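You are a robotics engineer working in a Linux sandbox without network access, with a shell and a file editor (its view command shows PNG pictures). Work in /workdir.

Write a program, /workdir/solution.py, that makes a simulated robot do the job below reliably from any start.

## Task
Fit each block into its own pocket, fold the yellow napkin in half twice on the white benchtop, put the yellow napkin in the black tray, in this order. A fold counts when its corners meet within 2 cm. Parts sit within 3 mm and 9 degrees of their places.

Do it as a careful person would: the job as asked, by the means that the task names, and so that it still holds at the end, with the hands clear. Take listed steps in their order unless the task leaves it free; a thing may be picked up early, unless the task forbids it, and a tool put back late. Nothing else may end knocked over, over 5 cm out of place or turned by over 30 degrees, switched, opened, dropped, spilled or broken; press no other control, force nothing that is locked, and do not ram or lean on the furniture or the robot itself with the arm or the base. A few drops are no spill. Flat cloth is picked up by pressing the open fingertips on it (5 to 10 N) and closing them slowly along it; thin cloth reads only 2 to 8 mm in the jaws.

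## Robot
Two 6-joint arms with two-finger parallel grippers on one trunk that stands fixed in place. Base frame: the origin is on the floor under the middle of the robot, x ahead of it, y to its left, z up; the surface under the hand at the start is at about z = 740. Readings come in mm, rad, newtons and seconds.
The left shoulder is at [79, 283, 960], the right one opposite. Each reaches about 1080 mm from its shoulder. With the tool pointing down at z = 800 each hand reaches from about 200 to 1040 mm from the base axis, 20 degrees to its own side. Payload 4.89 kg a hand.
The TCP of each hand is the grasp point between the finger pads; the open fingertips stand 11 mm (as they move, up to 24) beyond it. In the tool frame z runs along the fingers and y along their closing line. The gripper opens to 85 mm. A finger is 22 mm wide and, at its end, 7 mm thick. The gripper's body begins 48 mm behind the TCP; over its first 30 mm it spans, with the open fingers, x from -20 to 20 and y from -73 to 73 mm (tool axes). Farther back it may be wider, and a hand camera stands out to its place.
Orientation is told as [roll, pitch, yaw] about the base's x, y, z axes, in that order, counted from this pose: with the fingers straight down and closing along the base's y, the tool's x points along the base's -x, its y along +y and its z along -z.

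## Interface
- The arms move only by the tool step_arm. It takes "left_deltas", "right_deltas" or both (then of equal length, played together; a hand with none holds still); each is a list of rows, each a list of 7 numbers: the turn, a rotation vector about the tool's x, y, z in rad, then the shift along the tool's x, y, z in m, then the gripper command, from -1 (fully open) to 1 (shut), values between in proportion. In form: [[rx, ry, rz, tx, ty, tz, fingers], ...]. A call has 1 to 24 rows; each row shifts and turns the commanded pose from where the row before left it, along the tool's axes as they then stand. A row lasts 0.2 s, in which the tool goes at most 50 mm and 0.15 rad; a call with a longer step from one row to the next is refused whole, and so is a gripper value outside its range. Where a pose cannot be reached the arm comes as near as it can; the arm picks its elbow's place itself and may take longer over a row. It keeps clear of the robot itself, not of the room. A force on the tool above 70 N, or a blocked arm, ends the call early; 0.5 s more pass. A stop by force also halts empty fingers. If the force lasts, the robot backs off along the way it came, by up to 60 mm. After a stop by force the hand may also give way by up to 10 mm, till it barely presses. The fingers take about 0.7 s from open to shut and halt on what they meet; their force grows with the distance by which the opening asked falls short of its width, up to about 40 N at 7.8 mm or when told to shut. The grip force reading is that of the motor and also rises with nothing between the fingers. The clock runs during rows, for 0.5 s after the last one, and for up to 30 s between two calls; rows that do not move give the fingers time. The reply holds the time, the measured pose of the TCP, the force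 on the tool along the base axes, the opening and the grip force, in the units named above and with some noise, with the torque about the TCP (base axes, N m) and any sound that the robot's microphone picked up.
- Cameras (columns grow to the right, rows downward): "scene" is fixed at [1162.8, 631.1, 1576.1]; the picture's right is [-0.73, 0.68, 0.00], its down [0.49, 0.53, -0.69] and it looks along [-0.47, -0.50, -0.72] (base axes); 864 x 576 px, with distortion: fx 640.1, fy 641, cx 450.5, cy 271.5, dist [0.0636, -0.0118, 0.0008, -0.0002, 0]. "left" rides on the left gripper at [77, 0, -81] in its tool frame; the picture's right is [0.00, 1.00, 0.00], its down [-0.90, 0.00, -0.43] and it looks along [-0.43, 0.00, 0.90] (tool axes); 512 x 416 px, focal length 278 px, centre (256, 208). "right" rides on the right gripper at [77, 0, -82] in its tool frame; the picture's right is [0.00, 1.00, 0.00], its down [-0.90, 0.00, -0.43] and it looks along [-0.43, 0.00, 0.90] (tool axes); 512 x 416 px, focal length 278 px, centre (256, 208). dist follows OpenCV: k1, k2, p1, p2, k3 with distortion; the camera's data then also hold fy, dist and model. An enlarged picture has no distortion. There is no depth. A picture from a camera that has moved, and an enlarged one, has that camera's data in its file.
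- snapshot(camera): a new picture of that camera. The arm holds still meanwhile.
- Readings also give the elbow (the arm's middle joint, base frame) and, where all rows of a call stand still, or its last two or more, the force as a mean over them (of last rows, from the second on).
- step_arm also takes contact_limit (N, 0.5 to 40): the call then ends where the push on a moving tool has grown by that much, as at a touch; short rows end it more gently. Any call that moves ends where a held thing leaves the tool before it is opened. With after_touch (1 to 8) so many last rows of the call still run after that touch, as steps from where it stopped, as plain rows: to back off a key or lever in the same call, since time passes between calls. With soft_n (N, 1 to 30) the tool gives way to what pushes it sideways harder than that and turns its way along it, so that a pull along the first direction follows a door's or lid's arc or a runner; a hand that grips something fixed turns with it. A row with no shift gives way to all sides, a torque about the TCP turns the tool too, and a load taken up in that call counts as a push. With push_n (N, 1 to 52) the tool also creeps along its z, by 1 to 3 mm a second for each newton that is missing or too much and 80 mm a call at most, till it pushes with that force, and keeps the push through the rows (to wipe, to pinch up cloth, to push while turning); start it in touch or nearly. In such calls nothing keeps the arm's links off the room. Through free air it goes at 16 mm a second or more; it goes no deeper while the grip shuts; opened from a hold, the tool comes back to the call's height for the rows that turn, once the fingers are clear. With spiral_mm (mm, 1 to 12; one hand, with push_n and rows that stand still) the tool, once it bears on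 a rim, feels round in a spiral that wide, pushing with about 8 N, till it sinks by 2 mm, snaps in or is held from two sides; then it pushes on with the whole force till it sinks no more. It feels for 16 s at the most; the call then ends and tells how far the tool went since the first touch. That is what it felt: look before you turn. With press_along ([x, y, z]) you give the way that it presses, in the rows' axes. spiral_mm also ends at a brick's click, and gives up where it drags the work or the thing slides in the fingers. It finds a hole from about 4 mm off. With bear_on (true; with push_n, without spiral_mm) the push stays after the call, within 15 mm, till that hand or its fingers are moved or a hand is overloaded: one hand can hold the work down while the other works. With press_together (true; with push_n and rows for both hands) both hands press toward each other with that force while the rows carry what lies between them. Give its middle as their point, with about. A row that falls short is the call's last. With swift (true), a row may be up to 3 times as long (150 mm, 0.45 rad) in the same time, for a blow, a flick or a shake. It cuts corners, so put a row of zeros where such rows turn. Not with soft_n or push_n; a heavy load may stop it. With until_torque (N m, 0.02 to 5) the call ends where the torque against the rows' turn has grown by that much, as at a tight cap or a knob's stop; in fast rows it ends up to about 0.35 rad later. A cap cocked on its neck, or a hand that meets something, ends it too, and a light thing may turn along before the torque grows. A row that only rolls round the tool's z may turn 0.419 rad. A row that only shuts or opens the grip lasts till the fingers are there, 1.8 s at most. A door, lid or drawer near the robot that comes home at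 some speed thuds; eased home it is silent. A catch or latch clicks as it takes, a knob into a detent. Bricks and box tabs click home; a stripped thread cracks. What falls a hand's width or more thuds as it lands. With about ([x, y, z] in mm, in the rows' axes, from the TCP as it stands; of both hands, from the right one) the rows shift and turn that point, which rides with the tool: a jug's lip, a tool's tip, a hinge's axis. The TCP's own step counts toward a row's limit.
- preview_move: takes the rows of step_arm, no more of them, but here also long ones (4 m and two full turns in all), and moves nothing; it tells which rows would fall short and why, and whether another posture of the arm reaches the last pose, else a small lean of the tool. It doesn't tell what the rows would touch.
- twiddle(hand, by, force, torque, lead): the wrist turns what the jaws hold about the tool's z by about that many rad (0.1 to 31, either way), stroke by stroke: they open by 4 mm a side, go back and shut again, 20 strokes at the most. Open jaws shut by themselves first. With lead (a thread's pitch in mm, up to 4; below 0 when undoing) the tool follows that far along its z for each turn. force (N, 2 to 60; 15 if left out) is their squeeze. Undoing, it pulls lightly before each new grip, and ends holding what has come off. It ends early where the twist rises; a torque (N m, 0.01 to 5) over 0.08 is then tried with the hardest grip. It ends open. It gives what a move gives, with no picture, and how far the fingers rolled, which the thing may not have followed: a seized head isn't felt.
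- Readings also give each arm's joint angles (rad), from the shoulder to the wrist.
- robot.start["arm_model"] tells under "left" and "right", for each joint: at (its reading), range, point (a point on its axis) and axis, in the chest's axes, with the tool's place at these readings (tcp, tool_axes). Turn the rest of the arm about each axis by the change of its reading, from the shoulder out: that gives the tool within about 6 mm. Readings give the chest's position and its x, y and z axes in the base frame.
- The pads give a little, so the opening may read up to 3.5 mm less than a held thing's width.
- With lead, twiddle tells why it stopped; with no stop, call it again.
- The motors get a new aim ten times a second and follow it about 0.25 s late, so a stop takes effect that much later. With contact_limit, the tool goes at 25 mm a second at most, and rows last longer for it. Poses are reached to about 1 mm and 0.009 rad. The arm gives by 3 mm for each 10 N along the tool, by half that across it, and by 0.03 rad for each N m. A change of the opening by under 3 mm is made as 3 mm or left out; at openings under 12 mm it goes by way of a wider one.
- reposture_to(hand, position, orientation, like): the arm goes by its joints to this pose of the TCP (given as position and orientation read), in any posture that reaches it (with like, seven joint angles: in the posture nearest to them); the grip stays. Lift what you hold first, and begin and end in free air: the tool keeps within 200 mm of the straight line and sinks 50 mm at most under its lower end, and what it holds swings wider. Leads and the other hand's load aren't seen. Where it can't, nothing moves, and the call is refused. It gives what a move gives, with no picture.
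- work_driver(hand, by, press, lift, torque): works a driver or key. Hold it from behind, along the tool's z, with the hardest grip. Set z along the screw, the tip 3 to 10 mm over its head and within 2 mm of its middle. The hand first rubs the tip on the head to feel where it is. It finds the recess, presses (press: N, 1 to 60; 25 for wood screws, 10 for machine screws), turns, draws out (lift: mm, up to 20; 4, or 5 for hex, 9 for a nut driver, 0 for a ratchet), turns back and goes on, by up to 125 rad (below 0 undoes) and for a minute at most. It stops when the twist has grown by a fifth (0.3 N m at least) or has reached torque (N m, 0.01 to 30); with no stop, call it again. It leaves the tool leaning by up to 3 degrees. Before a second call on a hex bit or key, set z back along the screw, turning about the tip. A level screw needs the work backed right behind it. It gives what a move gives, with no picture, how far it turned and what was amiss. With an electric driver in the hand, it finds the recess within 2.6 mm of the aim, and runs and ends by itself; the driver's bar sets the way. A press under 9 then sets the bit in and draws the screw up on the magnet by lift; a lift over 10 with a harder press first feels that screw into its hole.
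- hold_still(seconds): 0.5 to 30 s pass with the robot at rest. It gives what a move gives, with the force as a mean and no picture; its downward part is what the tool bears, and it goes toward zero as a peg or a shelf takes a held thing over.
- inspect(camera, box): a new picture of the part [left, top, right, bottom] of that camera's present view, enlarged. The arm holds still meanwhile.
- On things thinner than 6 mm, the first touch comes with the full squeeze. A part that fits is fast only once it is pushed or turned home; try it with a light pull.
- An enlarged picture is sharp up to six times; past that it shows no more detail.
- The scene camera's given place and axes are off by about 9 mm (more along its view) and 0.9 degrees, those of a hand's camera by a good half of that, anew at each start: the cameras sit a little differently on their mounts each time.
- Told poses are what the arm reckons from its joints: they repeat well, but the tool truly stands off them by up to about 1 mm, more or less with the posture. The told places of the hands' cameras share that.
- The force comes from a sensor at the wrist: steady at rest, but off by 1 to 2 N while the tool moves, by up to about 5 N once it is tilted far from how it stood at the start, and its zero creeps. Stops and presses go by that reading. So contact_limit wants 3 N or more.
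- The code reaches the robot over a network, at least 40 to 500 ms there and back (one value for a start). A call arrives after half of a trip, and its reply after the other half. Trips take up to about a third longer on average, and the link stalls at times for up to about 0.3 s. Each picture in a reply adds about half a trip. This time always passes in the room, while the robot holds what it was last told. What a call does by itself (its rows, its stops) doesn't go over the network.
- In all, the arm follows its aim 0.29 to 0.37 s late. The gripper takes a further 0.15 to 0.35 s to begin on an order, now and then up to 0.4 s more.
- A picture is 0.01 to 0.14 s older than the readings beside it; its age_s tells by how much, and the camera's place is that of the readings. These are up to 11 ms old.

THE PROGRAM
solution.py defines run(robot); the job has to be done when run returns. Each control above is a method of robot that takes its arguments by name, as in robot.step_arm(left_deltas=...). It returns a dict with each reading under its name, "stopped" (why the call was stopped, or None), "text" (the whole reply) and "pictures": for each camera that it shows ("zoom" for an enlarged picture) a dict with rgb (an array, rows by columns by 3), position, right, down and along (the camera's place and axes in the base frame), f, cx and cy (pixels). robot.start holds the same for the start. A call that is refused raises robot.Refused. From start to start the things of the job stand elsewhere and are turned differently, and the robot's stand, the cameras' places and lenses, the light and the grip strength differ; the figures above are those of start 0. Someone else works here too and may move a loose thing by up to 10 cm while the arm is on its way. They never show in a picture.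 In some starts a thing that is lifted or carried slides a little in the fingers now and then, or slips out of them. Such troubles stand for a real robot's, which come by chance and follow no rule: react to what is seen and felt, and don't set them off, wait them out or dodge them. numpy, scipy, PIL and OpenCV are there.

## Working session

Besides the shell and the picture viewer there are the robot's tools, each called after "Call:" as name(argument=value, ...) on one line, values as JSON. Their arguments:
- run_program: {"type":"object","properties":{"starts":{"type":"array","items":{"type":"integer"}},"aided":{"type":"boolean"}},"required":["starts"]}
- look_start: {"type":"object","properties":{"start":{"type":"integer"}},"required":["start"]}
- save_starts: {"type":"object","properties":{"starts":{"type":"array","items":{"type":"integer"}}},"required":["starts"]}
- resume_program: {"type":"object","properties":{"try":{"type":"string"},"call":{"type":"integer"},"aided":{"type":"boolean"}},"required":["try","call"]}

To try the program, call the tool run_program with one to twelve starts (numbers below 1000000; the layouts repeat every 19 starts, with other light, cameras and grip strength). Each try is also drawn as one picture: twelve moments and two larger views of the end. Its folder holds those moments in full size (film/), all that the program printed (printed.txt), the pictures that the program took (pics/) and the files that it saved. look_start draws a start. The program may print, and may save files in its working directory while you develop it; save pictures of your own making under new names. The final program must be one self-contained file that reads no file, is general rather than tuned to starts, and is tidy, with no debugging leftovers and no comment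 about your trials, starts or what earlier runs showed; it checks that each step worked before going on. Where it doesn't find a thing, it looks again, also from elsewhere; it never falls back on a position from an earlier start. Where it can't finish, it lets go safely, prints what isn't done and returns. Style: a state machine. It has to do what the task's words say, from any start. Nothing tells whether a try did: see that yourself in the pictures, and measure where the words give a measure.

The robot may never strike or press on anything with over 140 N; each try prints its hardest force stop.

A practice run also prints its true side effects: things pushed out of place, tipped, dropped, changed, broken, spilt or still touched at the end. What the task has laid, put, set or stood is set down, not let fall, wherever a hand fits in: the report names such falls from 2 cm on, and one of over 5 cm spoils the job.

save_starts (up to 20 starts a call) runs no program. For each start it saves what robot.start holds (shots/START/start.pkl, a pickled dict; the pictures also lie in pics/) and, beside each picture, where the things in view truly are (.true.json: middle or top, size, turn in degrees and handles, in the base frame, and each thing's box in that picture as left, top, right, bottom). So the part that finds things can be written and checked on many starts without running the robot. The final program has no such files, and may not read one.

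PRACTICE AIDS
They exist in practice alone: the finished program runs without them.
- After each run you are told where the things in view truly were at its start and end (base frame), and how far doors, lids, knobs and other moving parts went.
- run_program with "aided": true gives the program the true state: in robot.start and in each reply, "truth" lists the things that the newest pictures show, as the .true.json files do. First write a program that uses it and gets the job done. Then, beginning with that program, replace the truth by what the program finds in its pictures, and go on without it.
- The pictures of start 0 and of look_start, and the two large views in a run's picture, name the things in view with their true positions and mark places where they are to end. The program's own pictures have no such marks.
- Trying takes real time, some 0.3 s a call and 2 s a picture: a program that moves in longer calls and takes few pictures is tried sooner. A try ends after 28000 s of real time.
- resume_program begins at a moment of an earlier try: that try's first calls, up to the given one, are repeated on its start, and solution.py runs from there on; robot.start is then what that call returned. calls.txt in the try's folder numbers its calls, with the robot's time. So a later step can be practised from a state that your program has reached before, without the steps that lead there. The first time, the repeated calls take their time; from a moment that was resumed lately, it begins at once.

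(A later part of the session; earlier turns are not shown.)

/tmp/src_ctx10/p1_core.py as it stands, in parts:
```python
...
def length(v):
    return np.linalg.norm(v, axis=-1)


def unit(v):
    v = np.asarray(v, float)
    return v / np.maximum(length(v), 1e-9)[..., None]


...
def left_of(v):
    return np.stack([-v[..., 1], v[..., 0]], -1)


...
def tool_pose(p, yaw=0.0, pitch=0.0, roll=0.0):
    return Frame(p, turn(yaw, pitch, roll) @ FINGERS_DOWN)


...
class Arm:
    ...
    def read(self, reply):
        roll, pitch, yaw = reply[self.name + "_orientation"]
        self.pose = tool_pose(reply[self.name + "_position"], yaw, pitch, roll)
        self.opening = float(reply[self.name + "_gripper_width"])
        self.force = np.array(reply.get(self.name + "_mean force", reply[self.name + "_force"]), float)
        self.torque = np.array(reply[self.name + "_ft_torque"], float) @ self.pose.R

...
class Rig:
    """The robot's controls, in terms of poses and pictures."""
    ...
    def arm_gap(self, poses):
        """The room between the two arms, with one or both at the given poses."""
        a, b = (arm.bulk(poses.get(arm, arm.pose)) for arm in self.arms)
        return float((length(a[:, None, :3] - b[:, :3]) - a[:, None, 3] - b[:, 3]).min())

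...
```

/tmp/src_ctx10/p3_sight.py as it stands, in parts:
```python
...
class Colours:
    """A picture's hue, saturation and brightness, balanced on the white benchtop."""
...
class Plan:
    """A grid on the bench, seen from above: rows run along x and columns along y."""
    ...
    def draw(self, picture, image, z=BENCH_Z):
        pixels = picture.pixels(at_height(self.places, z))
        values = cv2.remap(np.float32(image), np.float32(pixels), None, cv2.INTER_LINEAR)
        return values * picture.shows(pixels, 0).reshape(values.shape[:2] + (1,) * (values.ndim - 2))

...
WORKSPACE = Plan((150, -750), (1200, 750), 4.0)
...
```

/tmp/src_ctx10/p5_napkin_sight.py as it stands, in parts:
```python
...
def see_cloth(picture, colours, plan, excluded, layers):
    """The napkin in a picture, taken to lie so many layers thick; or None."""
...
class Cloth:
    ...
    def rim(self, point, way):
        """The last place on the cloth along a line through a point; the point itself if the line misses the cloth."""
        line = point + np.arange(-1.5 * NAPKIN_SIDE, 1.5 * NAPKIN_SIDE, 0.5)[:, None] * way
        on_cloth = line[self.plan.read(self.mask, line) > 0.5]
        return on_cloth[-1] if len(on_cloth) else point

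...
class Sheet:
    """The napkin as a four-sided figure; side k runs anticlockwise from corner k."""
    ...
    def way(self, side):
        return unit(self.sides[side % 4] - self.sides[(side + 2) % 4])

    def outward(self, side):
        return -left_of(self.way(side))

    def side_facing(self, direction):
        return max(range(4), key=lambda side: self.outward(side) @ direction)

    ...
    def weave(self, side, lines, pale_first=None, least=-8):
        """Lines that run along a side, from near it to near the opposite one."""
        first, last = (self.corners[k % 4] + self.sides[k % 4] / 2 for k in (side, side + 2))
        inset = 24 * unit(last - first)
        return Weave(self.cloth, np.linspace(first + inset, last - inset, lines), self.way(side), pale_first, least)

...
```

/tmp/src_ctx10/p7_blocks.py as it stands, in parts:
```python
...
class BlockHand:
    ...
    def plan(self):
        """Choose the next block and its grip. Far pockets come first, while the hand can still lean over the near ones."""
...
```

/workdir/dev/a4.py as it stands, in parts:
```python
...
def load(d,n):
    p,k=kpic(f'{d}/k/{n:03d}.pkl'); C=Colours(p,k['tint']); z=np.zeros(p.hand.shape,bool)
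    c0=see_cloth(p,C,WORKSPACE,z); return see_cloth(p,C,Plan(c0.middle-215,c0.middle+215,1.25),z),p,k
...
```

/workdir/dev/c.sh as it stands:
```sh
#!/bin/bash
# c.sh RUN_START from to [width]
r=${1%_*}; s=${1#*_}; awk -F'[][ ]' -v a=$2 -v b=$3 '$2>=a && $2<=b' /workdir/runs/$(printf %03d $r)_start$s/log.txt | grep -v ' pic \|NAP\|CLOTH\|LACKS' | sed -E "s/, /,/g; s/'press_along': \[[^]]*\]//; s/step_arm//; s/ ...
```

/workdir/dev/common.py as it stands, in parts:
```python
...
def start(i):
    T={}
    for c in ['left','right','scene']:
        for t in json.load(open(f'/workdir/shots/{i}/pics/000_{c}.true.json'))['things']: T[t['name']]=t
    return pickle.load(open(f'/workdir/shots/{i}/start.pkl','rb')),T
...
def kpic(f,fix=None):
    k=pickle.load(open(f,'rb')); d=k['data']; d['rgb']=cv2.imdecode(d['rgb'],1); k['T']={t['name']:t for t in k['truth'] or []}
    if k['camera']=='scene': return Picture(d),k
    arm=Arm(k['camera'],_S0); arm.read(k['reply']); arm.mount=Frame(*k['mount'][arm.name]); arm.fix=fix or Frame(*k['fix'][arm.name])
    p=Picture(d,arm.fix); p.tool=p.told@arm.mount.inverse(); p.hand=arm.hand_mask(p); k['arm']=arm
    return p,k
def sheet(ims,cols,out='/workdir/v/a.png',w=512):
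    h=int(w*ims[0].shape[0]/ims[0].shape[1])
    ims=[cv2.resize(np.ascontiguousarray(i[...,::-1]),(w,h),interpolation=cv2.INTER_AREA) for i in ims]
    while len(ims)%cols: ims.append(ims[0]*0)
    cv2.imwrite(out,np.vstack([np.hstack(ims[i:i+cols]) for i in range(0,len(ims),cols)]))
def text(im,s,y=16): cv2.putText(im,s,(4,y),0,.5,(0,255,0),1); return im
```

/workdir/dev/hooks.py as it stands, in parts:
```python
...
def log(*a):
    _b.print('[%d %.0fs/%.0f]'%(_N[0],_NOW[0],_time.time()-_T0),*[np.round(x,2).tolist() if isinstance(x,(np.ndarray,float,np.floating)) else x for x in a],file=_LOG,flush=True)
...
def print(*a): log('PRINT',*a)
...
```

View /workdir/v/a.png

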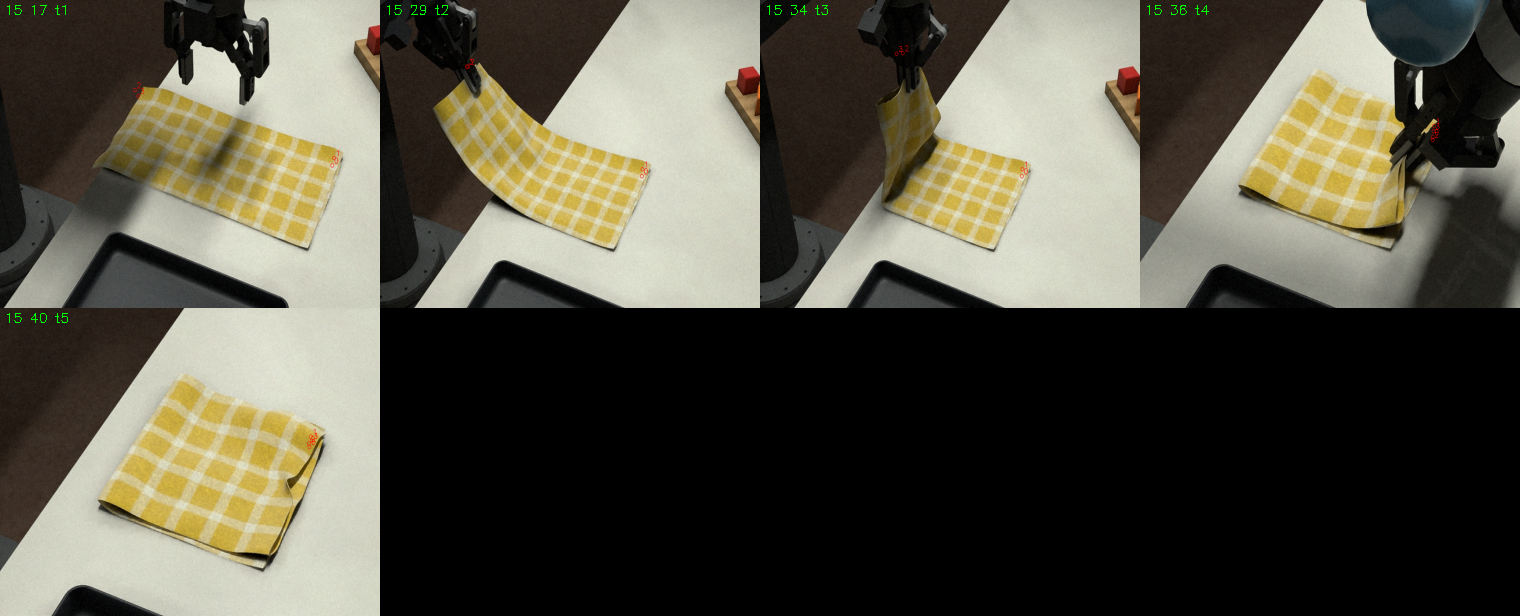

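```bash
cd /workdir
dev/c.sh 75_57 450 456 | cut -c1-260; echo; dev/c.sh 75_65 424 432 | cut -c1-300; echo; grep -E "70 N|force" runs/075_start62/log.txt | grep -v "grown\|contact" | cut -c1-230 | head -5; grep -c . runs/075_start62/log.txt;  grep -h "stopped.*force" runs/075_start{69,70}/log.txt | grep -v contact_limit | cut -c1-250
```

```text
450 6  l p[654.3,63.7,868.3] a[-1.578,-0.005,-0.004] f[0.0,1.1,0.3] t0.02 w24.0 r p[653.5,-216.2,868.1] a[1.567,0.002,0.002] f[-1.3,-0.1,-0.8] t0.19 w24.3
450 STATE look_at_napkin 
451 15  r p[381.0,-539.8,1050.0] a[0.0,0.003,0.002] f[-2.2,0.2,-0.9] t0.08 w24.3
452 10  l p[723.8,-59.3,1137.7] a[-1.569,-0.039,0.089] f[0.2,1.0,1.2] t0.12 w85.1
454 SLACK [[4,64,3,61],[-12,12]]
454 STATE smooth 
454 TUG by 70 l ('l',[648.0,-217.0],[0.0,-0.0,0.0]) ('r',[891.0,-218.0],[6.28,0.0,0.0])
455 16  l p[661.5,-191.0,911.5] a[-0.267,-0.009,0.017] f[0.9,1.0,0.1] t0.20 w0.0 r p[817.5,-264.6,891.8] a[0.002,0.005,0.002] f[-1.4,0.0,-1.2] t0.01 w0.0 left hand out of reach,approached as far as the arm can: row 13 (row 13: the
455 PRINT SMOOTH: the left hand ended 83 mm short (out of reach)
455 STATE look_at_napkin 
456 20  l p[380.6,540.6,1047.4] a[0.0,-0.002,-0.003] f[1.2,0.9,0.5] t0.13 w85.1

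424 SLACK [[5,53,-2,51],[22,-22]]
424 STATE smooth 
424 TUG by 59 r ('l',[315.0,-314.0],[0.0,-0.0,0.0]) ('r',[569.0,-303.0],[6.28,0.0,0.0])
425 17  l p[314.8,-313.8,833.8] a[0.045,0.002,0.003] f[1.0,0.7,0.7] t0.10 w0.0 r p[568.6,-303.0,834.3] a[0.044,-0.004,0.0] f[0.7,0.0,0.1] t0.00 w0.0
426 4  l p[315.5,-314.8,798.4] a[0.045,0.002,0.002] f[0.7,0.6,0.4] t0.09 w0.0 r p[569.5,-303.3,799.2] a[0.044,-0.004,0.0] f[0.7,0.2,-0.3] t0.04 w0.0
427 9 {lim4} l p[315.5,-314.7,765.3] a[0.045,0.002,0.002] f[1.0,0.6,0.6] t0.10 w0.0 r p[568.8,-303.8,765.8] a[0.044,0.007,0.001] f[0.4,0.0,2.1] t0.04 w0.0 stopped in row 9 (right hand): touch
428 3 {push14,'bear_on': True,} l p[316.0,-315.7,764.6] a[0.045,-0.003,-0.007] f[-0.2,3.0,12.8] t0.04 w0.0
429 15 {push9,} r p[627.0,-300.7,763.5] a[0.043,0.007,0.002] f[-5.5,-0.5,9.3] t0.03 w0.0
430 6  l p[315.6,-315.2,857.8] a[0.045,-0.0,-0.004] f[0.7,0.6,0.1] t0.09 w0.0 r p[627.5,-300.6,860.8] a[0.044,0.005,0.001] f[0.6,0.3,-0.9] t0.05 w0.0
430 STATE look_at_napkin 
431 12  r p[428.0,-494.4,1015.8] a[0.017,0.003,-0.003] f[0.7,0.4,-0.5] t0.05 w0.0 right hand out of reach,approached as far as the arm can: row 9 (row 9: the arm would meet the other arm; short by 31.0 mm and 0.0 rad)
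431 STATE look_at_napkin 
432 5  r p[428.0,-494.2,1015.6] a[0.017,0.005,-0.005] f[0.5,0.4,-0.7] t0.05 w0.0 right hand out of reach,approached as far as the arm can: row 2 (row 2: the arm would meet the other arm; short by 37.0 mm and 0.017 rad)
432 STATE look_at_napkin 

[395 787s/1934]   step_arm 3 {'push_n': 14, 'bear_on': True, 'press_along': [0.0019999986666669333, -0.0, 0.9999980000006666]} r p[245.0, -149.8, 765.7] a[1.613, -0.0, 0.002] f[-0.8, -1.2, 13.4] t-0.10 w0.0 stops so far: 1, the ha
[396 788s/1937]   step_arm 10 {'push_n': 9, 'press_along': [0.002999995500002025, -0.0, 0.999995500003375]} l p[232.7, 132.9, 764.9] a[-1.524, -0.005, 0.005] f[-0.8, 0.4, 7.6] t-0.00 w0.0 stops so far: 2, the hardest at 70 N stopp
[397 790s/1940]   step_arm 6  l p[232.8, 133.3, 864.3] a[-1.524, -0.007, 0.007] f[-0.5, 0.1, -0.8] t-0.08 w0.0 r p[245.1, -149.7, 864.9] a[1.613, -0.004, -0.002] f[-0.3, -0.8, -0.2] t0.04 w0.0 stops so far: 2, the hardest at 70 N
[398 794s/1943]   step_arm 15  r p[380.9, -540.0, 1050.8] a[0.0, 0.002, 0.002] f[0.3, -0.8, 1.0] t-0.01 w0.0 stops so far: 2, the hardest at 70 N
[399 798s/1947]   step_arm 11  l p[378.5, -16.8, 1140.1] a[-1.566, 0.002, -0.002] f[-0.8, 0.2, 0.2] t-0.09 w85.3 stops so far: 2, the hardest at 70 N
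971
[315 647s/1576]   step_arm 15 {'push_n': 9, 'press_along': [-0.0019999986666669333, -0.004999969166737708, 0.9999855000517082]} r p[811.1, -188.7, 764.6] a[3.086, -0.003, -0.002] f[-0.1, -1.3, 3.2] t0.11 w0.0 stops so far: 1, the hardest at 70 N stop
[333 679s/2043]   step_arm 15 {'push_n': 9, 'press_along': [0.003999989333341867, 0.0039999573334698665, 0.9999840000853332]} l p[720.5, 55.8, 764.2] a[3.124, -0.011, -0.005] f[0.2, 0.3, 2.7] t-0.04 w0.0 stops so far: 1, the hardest at 70 N stopped i
```

```bash
cd /workdir && cat dev/pv.py | head -40; cat dev/a4.py | head -30
```

```text
# pv.py cols w run_start[,..] [tags]: plan views of the napkin with hems, true corners and the pinch places chosen next
exec(open('dev/common.py').read())
import re,ast
cols,w=int(sys.argv[1]),int(sys.argv[2]); ims=[]
for r in sys.argv[3].split(','):
    a,b=r.split('_'); d=f'runs/{int(a):03d}_start{b}'; L=open(d+'/log.txt').read().split('\n')
    nums=[int(l[1:].split()[0]) for l in L if ' CLOTH ' in l]
    for n in nums:
        if len(sys.argv)>4 and str(n) not in sys.argv[4].split(','): continue
        p,k=kpic(f'{d}/k/{n:03d}.pkl'); C=Colours(p,k['tint'])
        c0=see_cloth(p,C,WORKSPACE,np.zeros(p.hand.shape,bool))
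        if c0 is None: continue
        plan=Plan(c0.middle-215,c0.middle+215,1.25); c=see_cloth(p,C,plan,np.zeros(p.hand.shape,bool))
        im=np.ascontiguousarray(np.dstack([plan.draw(p,np.float32(p.rgb[...,i]),742) for i in range(3)])); im=np.uint8(np.clip(im*230/max(40,np.percentile(im,99)),0,255))
        px=lambda q: tuple(int(v) for v in (np.array(q[:2])-plan.low)[::-1]/plan.cell)
        for h in c.hems: cv2.polylines(im,[np.int32([px(q) for q in h.points])],False,(0,160,255),2)
        for q in k['T'].get('yellow napkin',{}).get('own_corners',[]): cv2.circle(im,px(q),3,(255,0,0),-1)
        for l in L:
            if l.startswith(f'[{n} ') and 'PINCH line' in l:
                for m in re.finditer(r"\('([lr])', (\[[^\]]*\])",l): cv2.circle(im,px(ast.literal_eval(m[2])),9,(0,0,255) if m[1]=='l' else (255,0,255),2)
        im=np.ascontiguousarray(im[::-1,::-1]); st=[l.split()[3] for l in L if l.startswith(f'[{n} ') and 'STATE' in l]
        text(im,f'{b} {n} {" ".join(st)}'); ims.append(im)
sheet(ims,cols,w=w)
exec(open('dev/common.py').read())
import re,ast
def load(d,n):
    p,k=kpic(f'{d}/k/{n:03d}.pkl'); C=Colours(p,k['tint']); z=np.zeros(p.hand.shape,bool)
    c0=see_cloth(p,C,WORKSPACE,z); return see_cloth(p,C,Plan(c0.middle-215,c0.middle+215,1.25),z),p,k
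def wavevec(c,centre,sig,way):
    P=c.plan.places[::2,::2]; w=np.exp(-(length(P-centre)/sig)**2/2)*(c.depth[::2,::2]>4); y=c.yellow[::2,::2]; y=(y-(y*w).sum()/w.sum())*w
    m=w>0.02; P,y=P[m],y[m]; best=(0,)
    a0=heading(way)
    for step in (0.02,0.003):
        for a in a0+step*np.arange(-8,9):
            for pitch in (33,34):
                v=abs((y*np.exp(2j*np.pi*(P@towards(a))/pitch)).sum())
                if v>best[0]: best=(v,a)
        a0=best[1]
    return a0
if __name__=='__main__':
  for d in sorted(glob.glob('runs/%03d_*'%int(sys.argv[1]))):
    L=open(d+'/log.txt').read().split('\n')
    for i,l in enumerate(L):
        if 'STATE fold_once' in l:
            def nxt(k): return next((x for x in L[i:] if k in x),'')
            A=lambda s: np.array(ast.literal_eval(re.search(r'\[\[.*\]\]',s)[0]))
            if 'PINCH' not in L[i+1] or not nxt('GAPS check_half'): continue
            if float(re.search(r'area (\S+)',nxt('CLOTH'))[1])>0.55: continue
            n=int(l[1:].split()[0]); c,p,k=load(d,n); O=np.array(k['T']['yellow napkin']['own_corners']); H=A(nxt('NAP check_half'))
            o=np.argsort(-H[:,1]); prs=[sorted(q,key=lambda k:O[k,0]) for q in (o[:2],o[2:])]
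            out=[]
            for off in ((0,0),(60,90),(60,-90),(-60,90),(-60,-90)):
                ax,ay=(wavevec(c,c.middle+off,90 if off==(0,0) else 45,w) for w in ((1,0),(0,1)))
```

```bash
cd /workdir && sed -i 's/np.zeros(p.hand.shape,bool))/np.zeros(p.hand.shape,bool),1)/g' dev/pv.py && sed -i 's/WORKSPACE,z)/WORKSPACE,z,1)/; s/1.25),z)/1.25),z,1)/' dev/a4.py && cat > dev/pw.py <<'E'
# pw.py cols w run_start,... : plan views seen right after each spread (with next state)
import sys,re
exec(open('dev/common.py').read())
import ast
cols,w=int(sys.argv[1]),int(sys.argv[2]); ims=[]; want=sys.argv[4] if len(sys.argv)>4 else ''; least=float(sys.argv[5]) if len(sys.argv)>5 else 0
for r in sys.argv[3].split(','):
    a,b=r.split('_'); d=f'runs/{int(a):03d}_start{b}'; L=open(d+'/log.txt').read().split('\n'); prev=''
    for i,l in enumerate(L):
        if ' STATE ' in l and 'look_at' not in l: prev=l.split()[3]
        if ' CLOTH ' in l and prev=='spread':
            n=int(l[1:].split()[0]); st=[x.split()[3] for x in L[i:i+6] if x.startswith(f'[{n} ') and 'STATE' in x]; area=float(l.split()[4])
            if (want and (not st or st[0]!=want)) or area<least: continue
            p,k=kpic(f'{d}/k/{n:03d}.pkl'); C=Colours(p,k['tint']); z=np.zeros(p.hand.shape,bool)
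            c0=see_cloth(p,C,WORKSPACE,z,1); plan=Plan(c0.middle-200,c0.middle+200,1.25); c=see_cloth(p,C,plan,z,1)
            im=np.ascontiguousarray(np.dstack([plan.draw(p,np.float32(p.rgb[...,j]),742) for j in range(3)])); im=np.uint8(np.clip(im*230/max(40,np.percentile(im,99)),0,255))
            px=lambda q: tuple(int(v) for v in (np.array(q[:2])-plan.low)[::-1]/plan.cell)
            for h in c.hems: cv2.polylines(im,[np.int32([px(q) for q in h.points])],False,(0,160,255),2)
            for q in k['T'].get('yellow napkin',{}).get('own_corners',[]): cv2.circle(im,px(q),4,(255,0,0),-1)
            for x in L[i:i+8]:
                if x.startswith(f'[{n} ') and ('PINCH line' in x or 'TUG' in x):
                    for m in re.finditer(r"\('([lr])', (\[[^\]]*\])",x): cv2.circle(im,px(ast.literal_eval(m[2])),9,(0,0,255) if m[1]=='l' else (255,0,255),2)
            im=cv2.resize(np.ascontiguousarray(im[::-1,::-1]),(w,w),interpolation=cv2.INTER_AREA); text(im,f'{b} {n} {area}'); ims.append(im)
sheet(ims,cols,w=w)
E
python3 dev/pw.py 8 195 75_57,75_58,75_59,75_61,75_62,75_63,75_67,75_69,75_70,75_71,75_73 smooth; grep -h "stopped.*force" runs/075_start{69,70}/log.txt | grep -v contact_limit | cut -c230-420
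```

```text
 hardest at 70 N stopped in row 13 (right hand): the force on the tool passed its limit at 70 N (the readings are from after the stop); the commanded pose is now the measured one
est at 70 N stopped in row 13 (left hand): the force on the tool passed its limit at 70 N (the readings are from after the stop); the commanded pose is now the measured one
```

View /workdir/v/a.png

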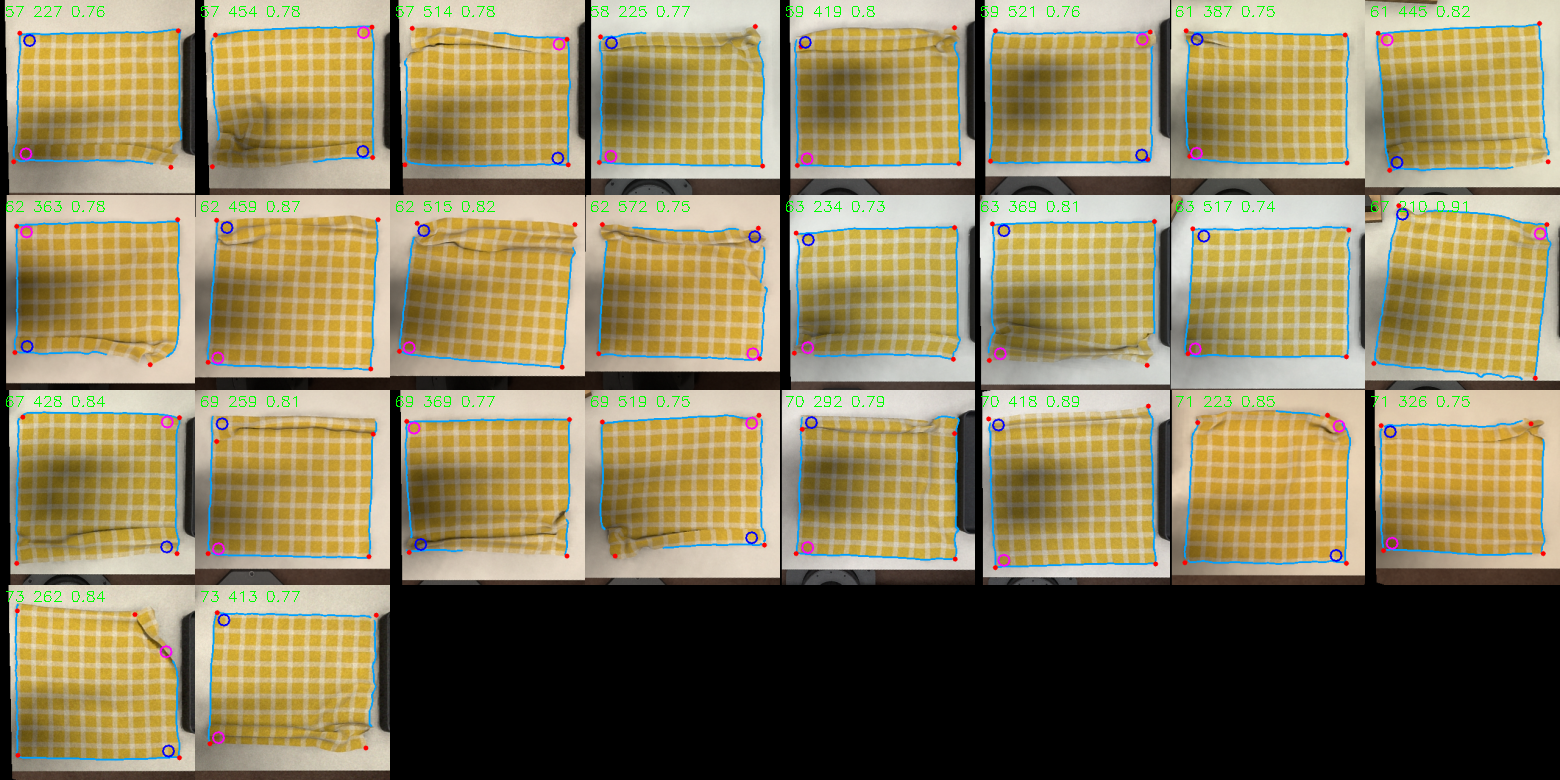

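```bash
cd /workdir && python3 dev/pw.py 8 195 75_57,75_58,75_59,75_61,75_63,75_65,75_67,75_69,75_70,75_73 spread 0.6
```

```text
(no output)
```

View /workdir/v/a.png

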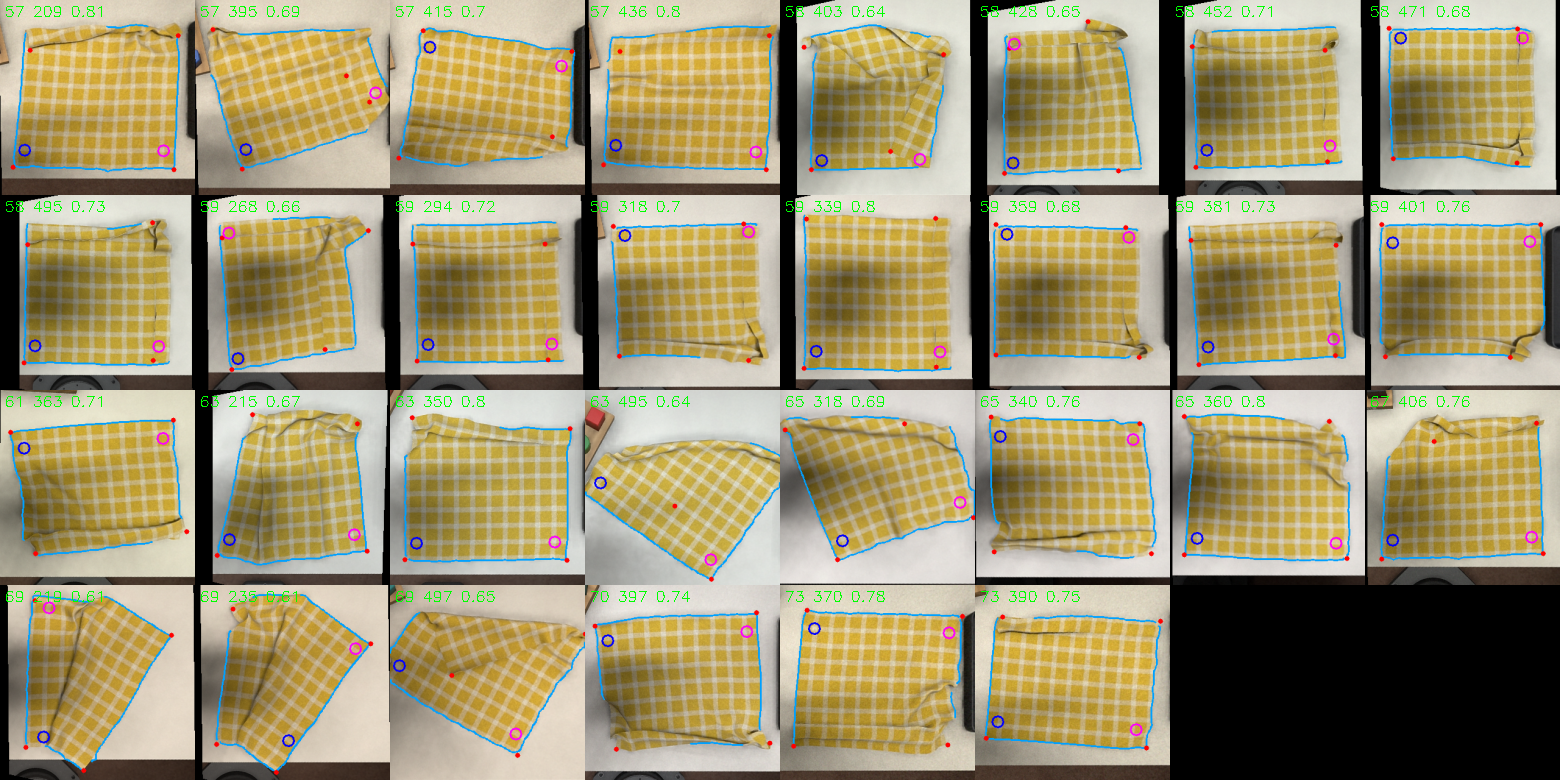

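```bash
cd /workdir && grep -n "^TRAVEL_Z" src/*.py; cat > dev/a7.py <<'E'
exec(open('dev/a4.py').read().split("def wavevec")[0])
def load2(d,n,layers):
    p,k=kpic(f'{d}/k/{n:03d}.pkl'); C=Colours(p,k['tint']); z=np.zeros(p.hand.shape,bool)
    c0=see_cloth(p,C,WORKSPACE,z,1); return see_cloth(p,C,Plan(c0.middle-215,c0.middle+215,1.25),z,layers),p,k
if __name__=='__main__':
  ims=[]
  for run in sys.argv[1:]:
   for d in sorted(glob.glob('runs/%03d_*'%int(run))):
    for l in open(d+'/log.txt'):
        if 'GAPS check_half' in l:
            n=int(l[1:].split()[0]); c,p,k=load2(d,n,2); s=Sheet(c)
            if c.area>0.53*340**2 or c.area<0.43*340**2: continue
            O=np.array(k['T']['yellow napkin']['own_corners']); side=s.side_facing((-1,0)); u=s.way(side); v=-s.outward(side); o=np.argsort(O[:,:2]@u); out=[]
            for pr in (o[:2],o[2:]):
                lo,hi=sorted(pr,key=lambda j:O[j,2]); q=(O[hi]-O[lo]); out.append([int(round(x)) for x in (q[:2]@u,q[:2]@v,q[2])])
            m=s.corners.mean(0); W=[round(float(length(c.rim(m+t*u,v)-c.rim(m+t*u,-v)))) for t in (-150,-75,0,75,150)]
            h=c.rim(m,-v); Ln=[round(float(length(c.rim(h+t*v,u)-c.rim(h+t*v,-u)))) for t in (15,80,145)]
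            print(d[-2:],n,'top-bottom(e,d,z)',out,'W',W,'L',Ln,'lacks',np.int32(np.round(s.weave(side,4,least=-14).lacks[0])).tolist(),'skew %.0f'%(163*s.way(side+1)@u),'mis %.0f'%s.misfit)
            plan=Plan(m-(105,190),m+(105,190),0.8); im=np.dstack([plan.draw(p,np.float32(p.rgb[...,j]),745) for j in range(3)]); im=np.ascontiguousarray(np.uint8(np.clip(im*230/np.percentile(im,99),0,255)))
            cv2.polylines(im,[np.int32((c.outline-plan.low)[:,::-1]/plan.cell)],True,(0,120,255),1)
            for q in O: cv2.circle(im,tuple(int(t) for t in (q[:2]-plan.low)[::-1]/plan.cell),2,(255,0,0),-1)
            im=np.ascontiguousarray(im[::-1,::-1]); text(im,f'{d[-2:]} {n}'); ims.append(im)
  sheet(ims[:12],4,w=390)
E
python3 dev/a7.py 75; cat > /tmp/t.py <<'E'
exec(open('dev/common.py').read())
import pickle
st=pickle.load(open('shots/8/start.pkl','rb'))
class R: start=st
rig=Rig(R); L,Rr=rig.arms
L.pose=tool_pose((315.6,-315.2,857.8),0.045); print(rig.arm_gap({Rr:tool_pose((428,-494.4,1015.8))}))
L.pose=tool_pose((661.5,-191,911.5),-0.267); print(rig.arm_gap({Rr:tool_pose((817.5,-264.6,891.8))}))
E
python3 /tmp/t.py
```

```text
src/p1_core.py:195:TRAVEL_Z = BENCH_Z + 125
57 296 top-bottom(e,d,z) [[-6, 0, 1], [-4, -8, 1]] W [167, 166, 166, 165, 166] L [338, 336, 336] lacks [0, -1] skew 2 mis 5
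58 296 top-bottom(e,d,z) [[2, 3, 2], [1, 8, 3]] W [165, 165, 165, 164, 166] L [337, 334, 338] lacks [-4, 4] skew 5 mis 4
59 612 top-bottom(e,d,z) [[-6, 5, 3], [-12, -1, 10]] W [164, 164, 166, 166, 166] L [338, 334, 334] lacks [3, -3] skew -1 mis 5
61 509 top-bottom(e,d,z) [[-2, 0, 6], [2, -3, 0]] W [166, 164, 167, 168, 167] L [333, 336, 336] lacks [3, 0] skew -1 mis 2
63 421 top-bottom(e,d,z) [[-2, 1, 1], [2, 1, 2]] W [167, 167, 166, 166, 168] L [336, 336, 336] lacks [0, 3] skew 1 mis 4
67 270 top-bottom(e,d,z) [[-3, 0, 1], [1, -1, 2]] W [167, 166, 164, 164, 168] L [334, 334, 337] lacks [0, 1] skew 0 mis 2
67 480 top-bottom(e,d,z) [[4, -3, 0], [-5, -3, 4]] W [164, 166, 164, 164, 167] L [338, 334, 335] lacks [1, 0] skew 2 mis 5
69 425 top-bottom(e,d,z) [[-8, 16, 1], [-9, 1, 2]] W [162, 165, 165, 164, 167] L [336, 337, 336] lacks [0, -5] skew 3 mis 7
70 466 top-bottom(e,d,z) [[5, -1, 2], [4, 7, 1]] W [166, 166, 162, 165, 168] L [338, 334, 337] lacks [-4, 2] skew -0 mis 4
71 409 top-bottom(e,d,z) [[2, 2, 1], [10, -1, 2]] W [165, 165, 163, 165, 169] L [336, 332, 336] lacks [-1, 3] skew -3 mis 6
73 472 top-bottom(e,d,z) [[-7, 8, 1], [-8, -4, 1]] W [166, 162, 165, 167, 166] L [341, 336, 338] lacks [3, -4] skew -1 mis 4
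90.1493606952547
-15.271903050688806
```

View /workdir/v/a.png

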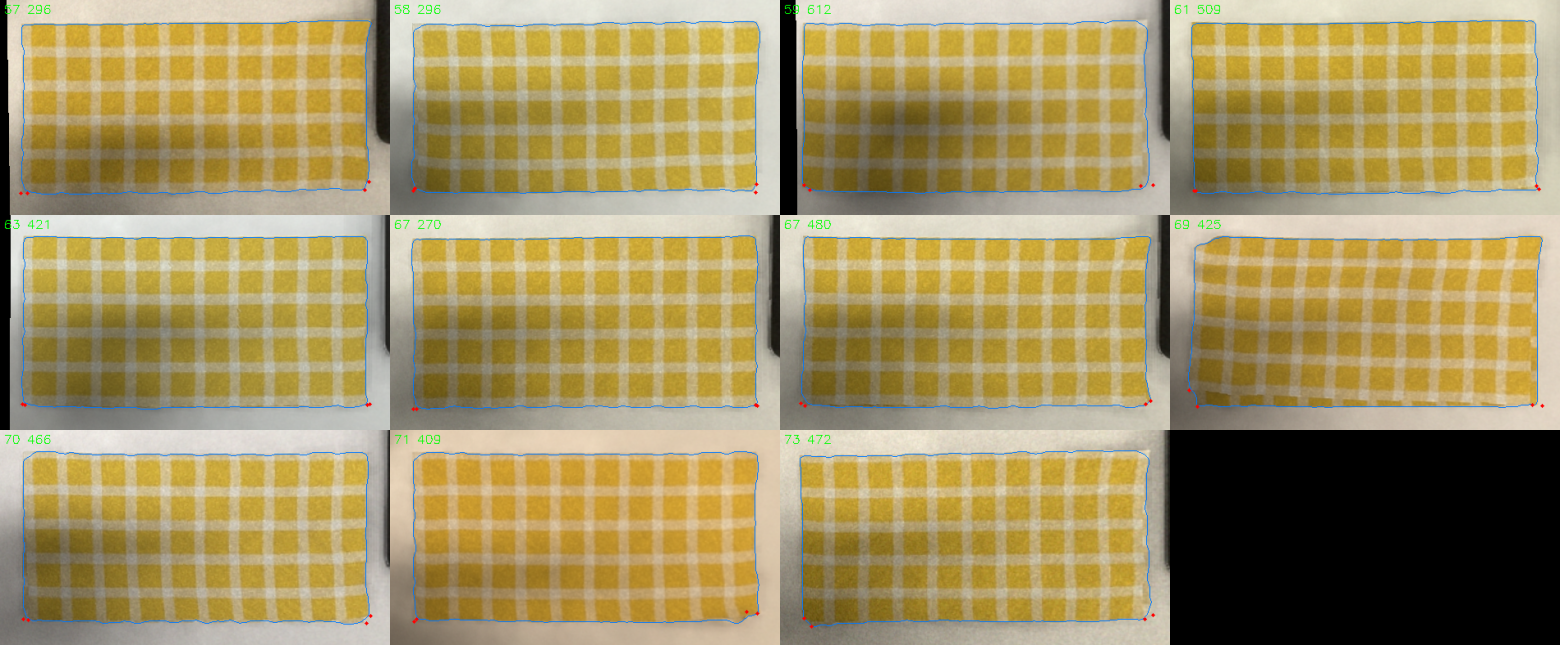

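```bash
cd /workdir && cat > dev/a8.py <<'E'
exec(open('dev/a7.py').read().split("if __name__")[0])
def phase(c,centre,way,size=(51,34)):
    a=np.linspace(-1,1,41)[:,None,None]*size[0]; b=np.linspace(-1,1,21)[None,:,None]*size[1]/2
    y=c.plan.read(c.yellow,centre+a*way+b*left_of(way)).mean(1); a=a.ravel(); w=np.cos(a/size[0]*np.pi/2)**2
    return ((y-(y*w).sum()/w.sum())*w*np.exp(-2j*np.pi*a/33.6)).sum()
def shift(zs): 
    p=np.unwrap(np.angle(zs))*33.6/2/np.pi; return -p
for run in sys.argv[1:]:
  for d in sorted(glob.glob('runs/%03d_*'%int(run))):
    for l in open(d+'/log.txt'):
        if 'GAPS check_half' in l:
            n=int(l[1:].split()[0]); c,p,k=load2(d,n,2); s=Sheet(c)
            if c.area>0.53*340**2 or c.area<0.43*340**2: continue
            O=np.array(k['T']['yellow napkin']['own_corners']); side=s.side_facing((-1,0)); u=-unit(s.sides[(side+2)%4]); v=left_of(u); o=np.argsort(O[:,:2]@u); out=[]
            for pr in (o[:2],o[2:]):
                lo,hi=sorted(pr,key=lambda j:O[j,2]); q=(O[hi]-O[lo]); out.append([int(round(x)) for x in (q[:2]@u,q[:2]@v,q[2])])
            m=s.corners.mean(0)
            E=[shift([phase(c,m+t*u+h*v,u) for h in (62,20,-20,-62)]) for t in (-112,112)]; E=[2*165/124*(e[-1]-e[0]) for e in E]
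            D=shift([phase(c,m+t*u+25*v,v) for t in np.linspace(-145,145,6)])
            print(d[-2:],n,out,'e',np.int32(np.round(E)).tolist(),'dd true',out[1][1]-out[0][1],'pred %.0f'%(2*335/290*(D[-1]-D[0])))
E
python3 dev/a8.py 75
```

```text
57 296 [[-6, 0, 1], [-4, -8, 1]] e [-5, -4] dd true -8 pred -5
58 296 [[2, 3, 2], [1, 8, 3]] e [3, -1] dd true 5 pred 0
59 612 [[-6, 5, 3], [-12, -1, 10]] e [-9, -6] dd true -6 pred -4
61 509 [[-2, 0, 6], [2, -3, 0]] e [-1, -4] dd true -3 pred -5
63 421 [[-2, 1, 1], [2, 1, 2]] e [-1, 2] dd true 0 pred -1
67 270 [[-3, 0, 1], [1, -1, 2]] e [1, -3] dd true -1 pred -1
67 480 [[4, -3, 0], [-5, -3, 4]] e [-4, -4] dd true 0 pred -1
69 425 [[-8, 16, 1], [-9, 1, 2]] e [-13, -20] dd true -15 pred -19
70 466 [[5, -1, 2], [4, 7, 1]] e [12, 5] dd true 8 pred -1
71 409 [[2, 2, 1], [10, -1, 2]] e [4, 6] dd true -3 pred 2
73 472 [[-7, 8, 1], [-8, -4, 1]] e [-6, -6] dd true -12 pred -7
```

```bash
cd /workdir && ls -d runs/070* runs/069* 2>/dev/null; grep -v "preview_move\|step_arm" runs/070_start*/log.txt | cut -c1-220 | head -24
```

```text
runs/069_start5
runs/070_start5
[0 0s/0] begin 00:24:01
```

```bash
cd /workdir && ls runs/070_start5; cut -c1-200 runs/070_start5/printed.txt | head -30; for f in runs/070_start5/*.txt; do wc -l $f; done; ls -t dev/*.py | head -30 | tr '\n' ' '
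```

```text
calls.txt
film
film.png
log.txt
pics
prev.pkl
printed.txt
solution.py
184 runs/070_start5/calls.txt
3 runs/070_start5/log.txt
0 runs/070_start5/printed.txt
dev/a8.py dev/a7.py dev/pw.py dev/a4.py dev/pv.py dev/c1.py dev/seq.py dev/b1.py dev/w4.py dev/w3.py dev/hooks.py dev/pr.py dev/q5.py dev/w2.py dev/z4.py dev/w1.py dev/z2.py dev/z3.py dev/a6.py dev/crop.py dev/a5.py dev/z1.py dev/t1.py dev/q3.py dev/g3.py dev/g2.py dev/g1.py dev/a3.py dev/a2.py dev/f1.py 
```

```bash
cd /workdir && cat dev/q5.py | cut -c1-260; python3 - <<'E'
import pickle
d=pickle.load(open('runs/070_start5/prev.pkl','rb')); print(type(d),len(d)); it=list(d.items() if isinstance(d,dict) else d)
for x in it[:2]: print(str(x)[:400])
E
```

```text
import pickle,re,numpy as np
exec(open('src/p1_core.py').read())
st=pickle.load(open('shots/5/start.pkl','rb')); P=Picture(st['pictures']['scene']); print(P.camera.p)
for z in (740,770,797):
    print(z,np.int32(P.on_level(np.array([(150,62),(200,220),(285,422),(320,440),(340,505),(322,545),(192,82),(390,570)]),z)[:,:2]).tolist())
out=pickle.load(open(__import__('glob').glob('runs/069_*/**/prev.pkl',recursive=True)[0],'rb'))
for o in out:
    if o[1]==375 and o[4]==0 and o[6] is not None:
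        b=o[6][11:]; m=re.search(r'short by ([\d.]+) mm',o[5]); t=re.search(r'turned by (\[.*?\])',o[5])
        print(o[2],o[3],m and m.group(1),t and t.group(1),'wc',np.int32(b[0,:3]).tolist(),'mid',np.int32(b[2,:3]).tolist(),'root',np.int32(b[6,:3]).tolist(),'elbow',np.int32(b[-1,:3]).tolist())
<class 'list'> 200
(225, 0.42, -220, 0, 'model', None)
(225, 0.42, -220, 1, 'model', None)
```

```bash
cd /workdir && sed -n '/^def run(robot):/,$p' runs/070_start5/solution.py | tail -32 | head -26 | cut -c1-230; python3 - <<'E'
import pickle,re
d=pickle.load(open('runs/070_start5/prev.pkl','rb'))
for x in d:
    if x[0] in (225,275) and x[2] in (-100,-220,0) and x[3]==0 and x[1]<0.65: print(x[:4],re.sub(r'\s+',' ',str(x[4]))[:150])
E
```

```text
    r=_dt(self,*s); log('TAUT',r); return r
NapkinHands.draw_taut=_dt2

_tu=NapkinHands.tug
def _tu2(self,g,puller,by):
    log('TUG by %.0f'%by,puller.name[0],*[(a.name[0],g.places[a].round().tolist(),np.round(h,2).tolist()) for a,h in g.holds.items()]); _tu(self,g,puller,by)
NapkinHands.tug=_tu2
_sm=Job.smooth
def _sm2(self):
    log('SLACK',[[int(s.amount) for s in g] for g in self.sheet.slacks()]); return _sm(self)
Job.smooth=_sm2
def scoop_axes(inward,p,roll=0.0):
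    a=at_height(inward,0); z=a*np.sin(p)-UP*np.cos(p); n=(a*np.cos(p)+UP*np.sin(p))*np.cos(roll)+at_height(left_of(inward),0)*np.sin(roll)
    return np.column_stack([np.cross(-n,z),-n,z])
def run(robot):
    rig=Rig(robot); out=[]; rig.park(rig.left); rig.park(rig.right); arm=rig.right
    for front in (225,275,375,425,475):
        for p,y,flip in product((0.42,0.52,0.65,0.8,0.95),(-220,-100,20,140),(0,1)):
            A=scoop_axes(towards(0),p); o=min(85,(20+23*np.cos(p))/np.sin(p))
            goal=Frame(np.array([front-32,y,BENCH_Z-6])+22*A[:,2]-A[:,1]*o/2,A@turn(np.pi*flip)).backed(tip_reach(o))
            if not arm.reaches(goal): out.append((front,p,y,flip,'model',None)); continue
            mid=tool_pose((front+130,y,900),tool_angles(goal)[0]); arm.order=o
            ps=[arm.pose]+arm.between(arm.pose,mid,(.33,.66,1))+arm.between(mid,goal.raised(60),(.5,1))+[goal]
            try: t=robot.preview_move(**{arm.name+'_deltas':[arm.row(a,b) for a,b in zip(ps,ps[1:])]})['text']
            except robot.Refused as e: t='REF '+str(e)
            out.append((front,p,y,flip,t,arm.bulk(goal)))
(225, 0.42, -220, 0) model
(225, 0.42, -100, 0) right hand would fall short: row 6 (row 6: the arm would meet the robot's body; short by 58.0 mm and 0.0 rad; no clear posture reaches the last pose f
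(225, 0.52, -220, 0) model
(225, 0.52, -100, 0) right hand would fall short: row 6 (row 6: the arm would meet the robot's body; short by 61.0 mm and 0.0 rad; no clear posture reaches the last pose f
(275, 0.42, -220, 0) model
(275, 0.42, -100, 0) every row is in reach
(275, 0.52, -220, 0) model
(275, 0.52, -100, 0) every row is in reach
```

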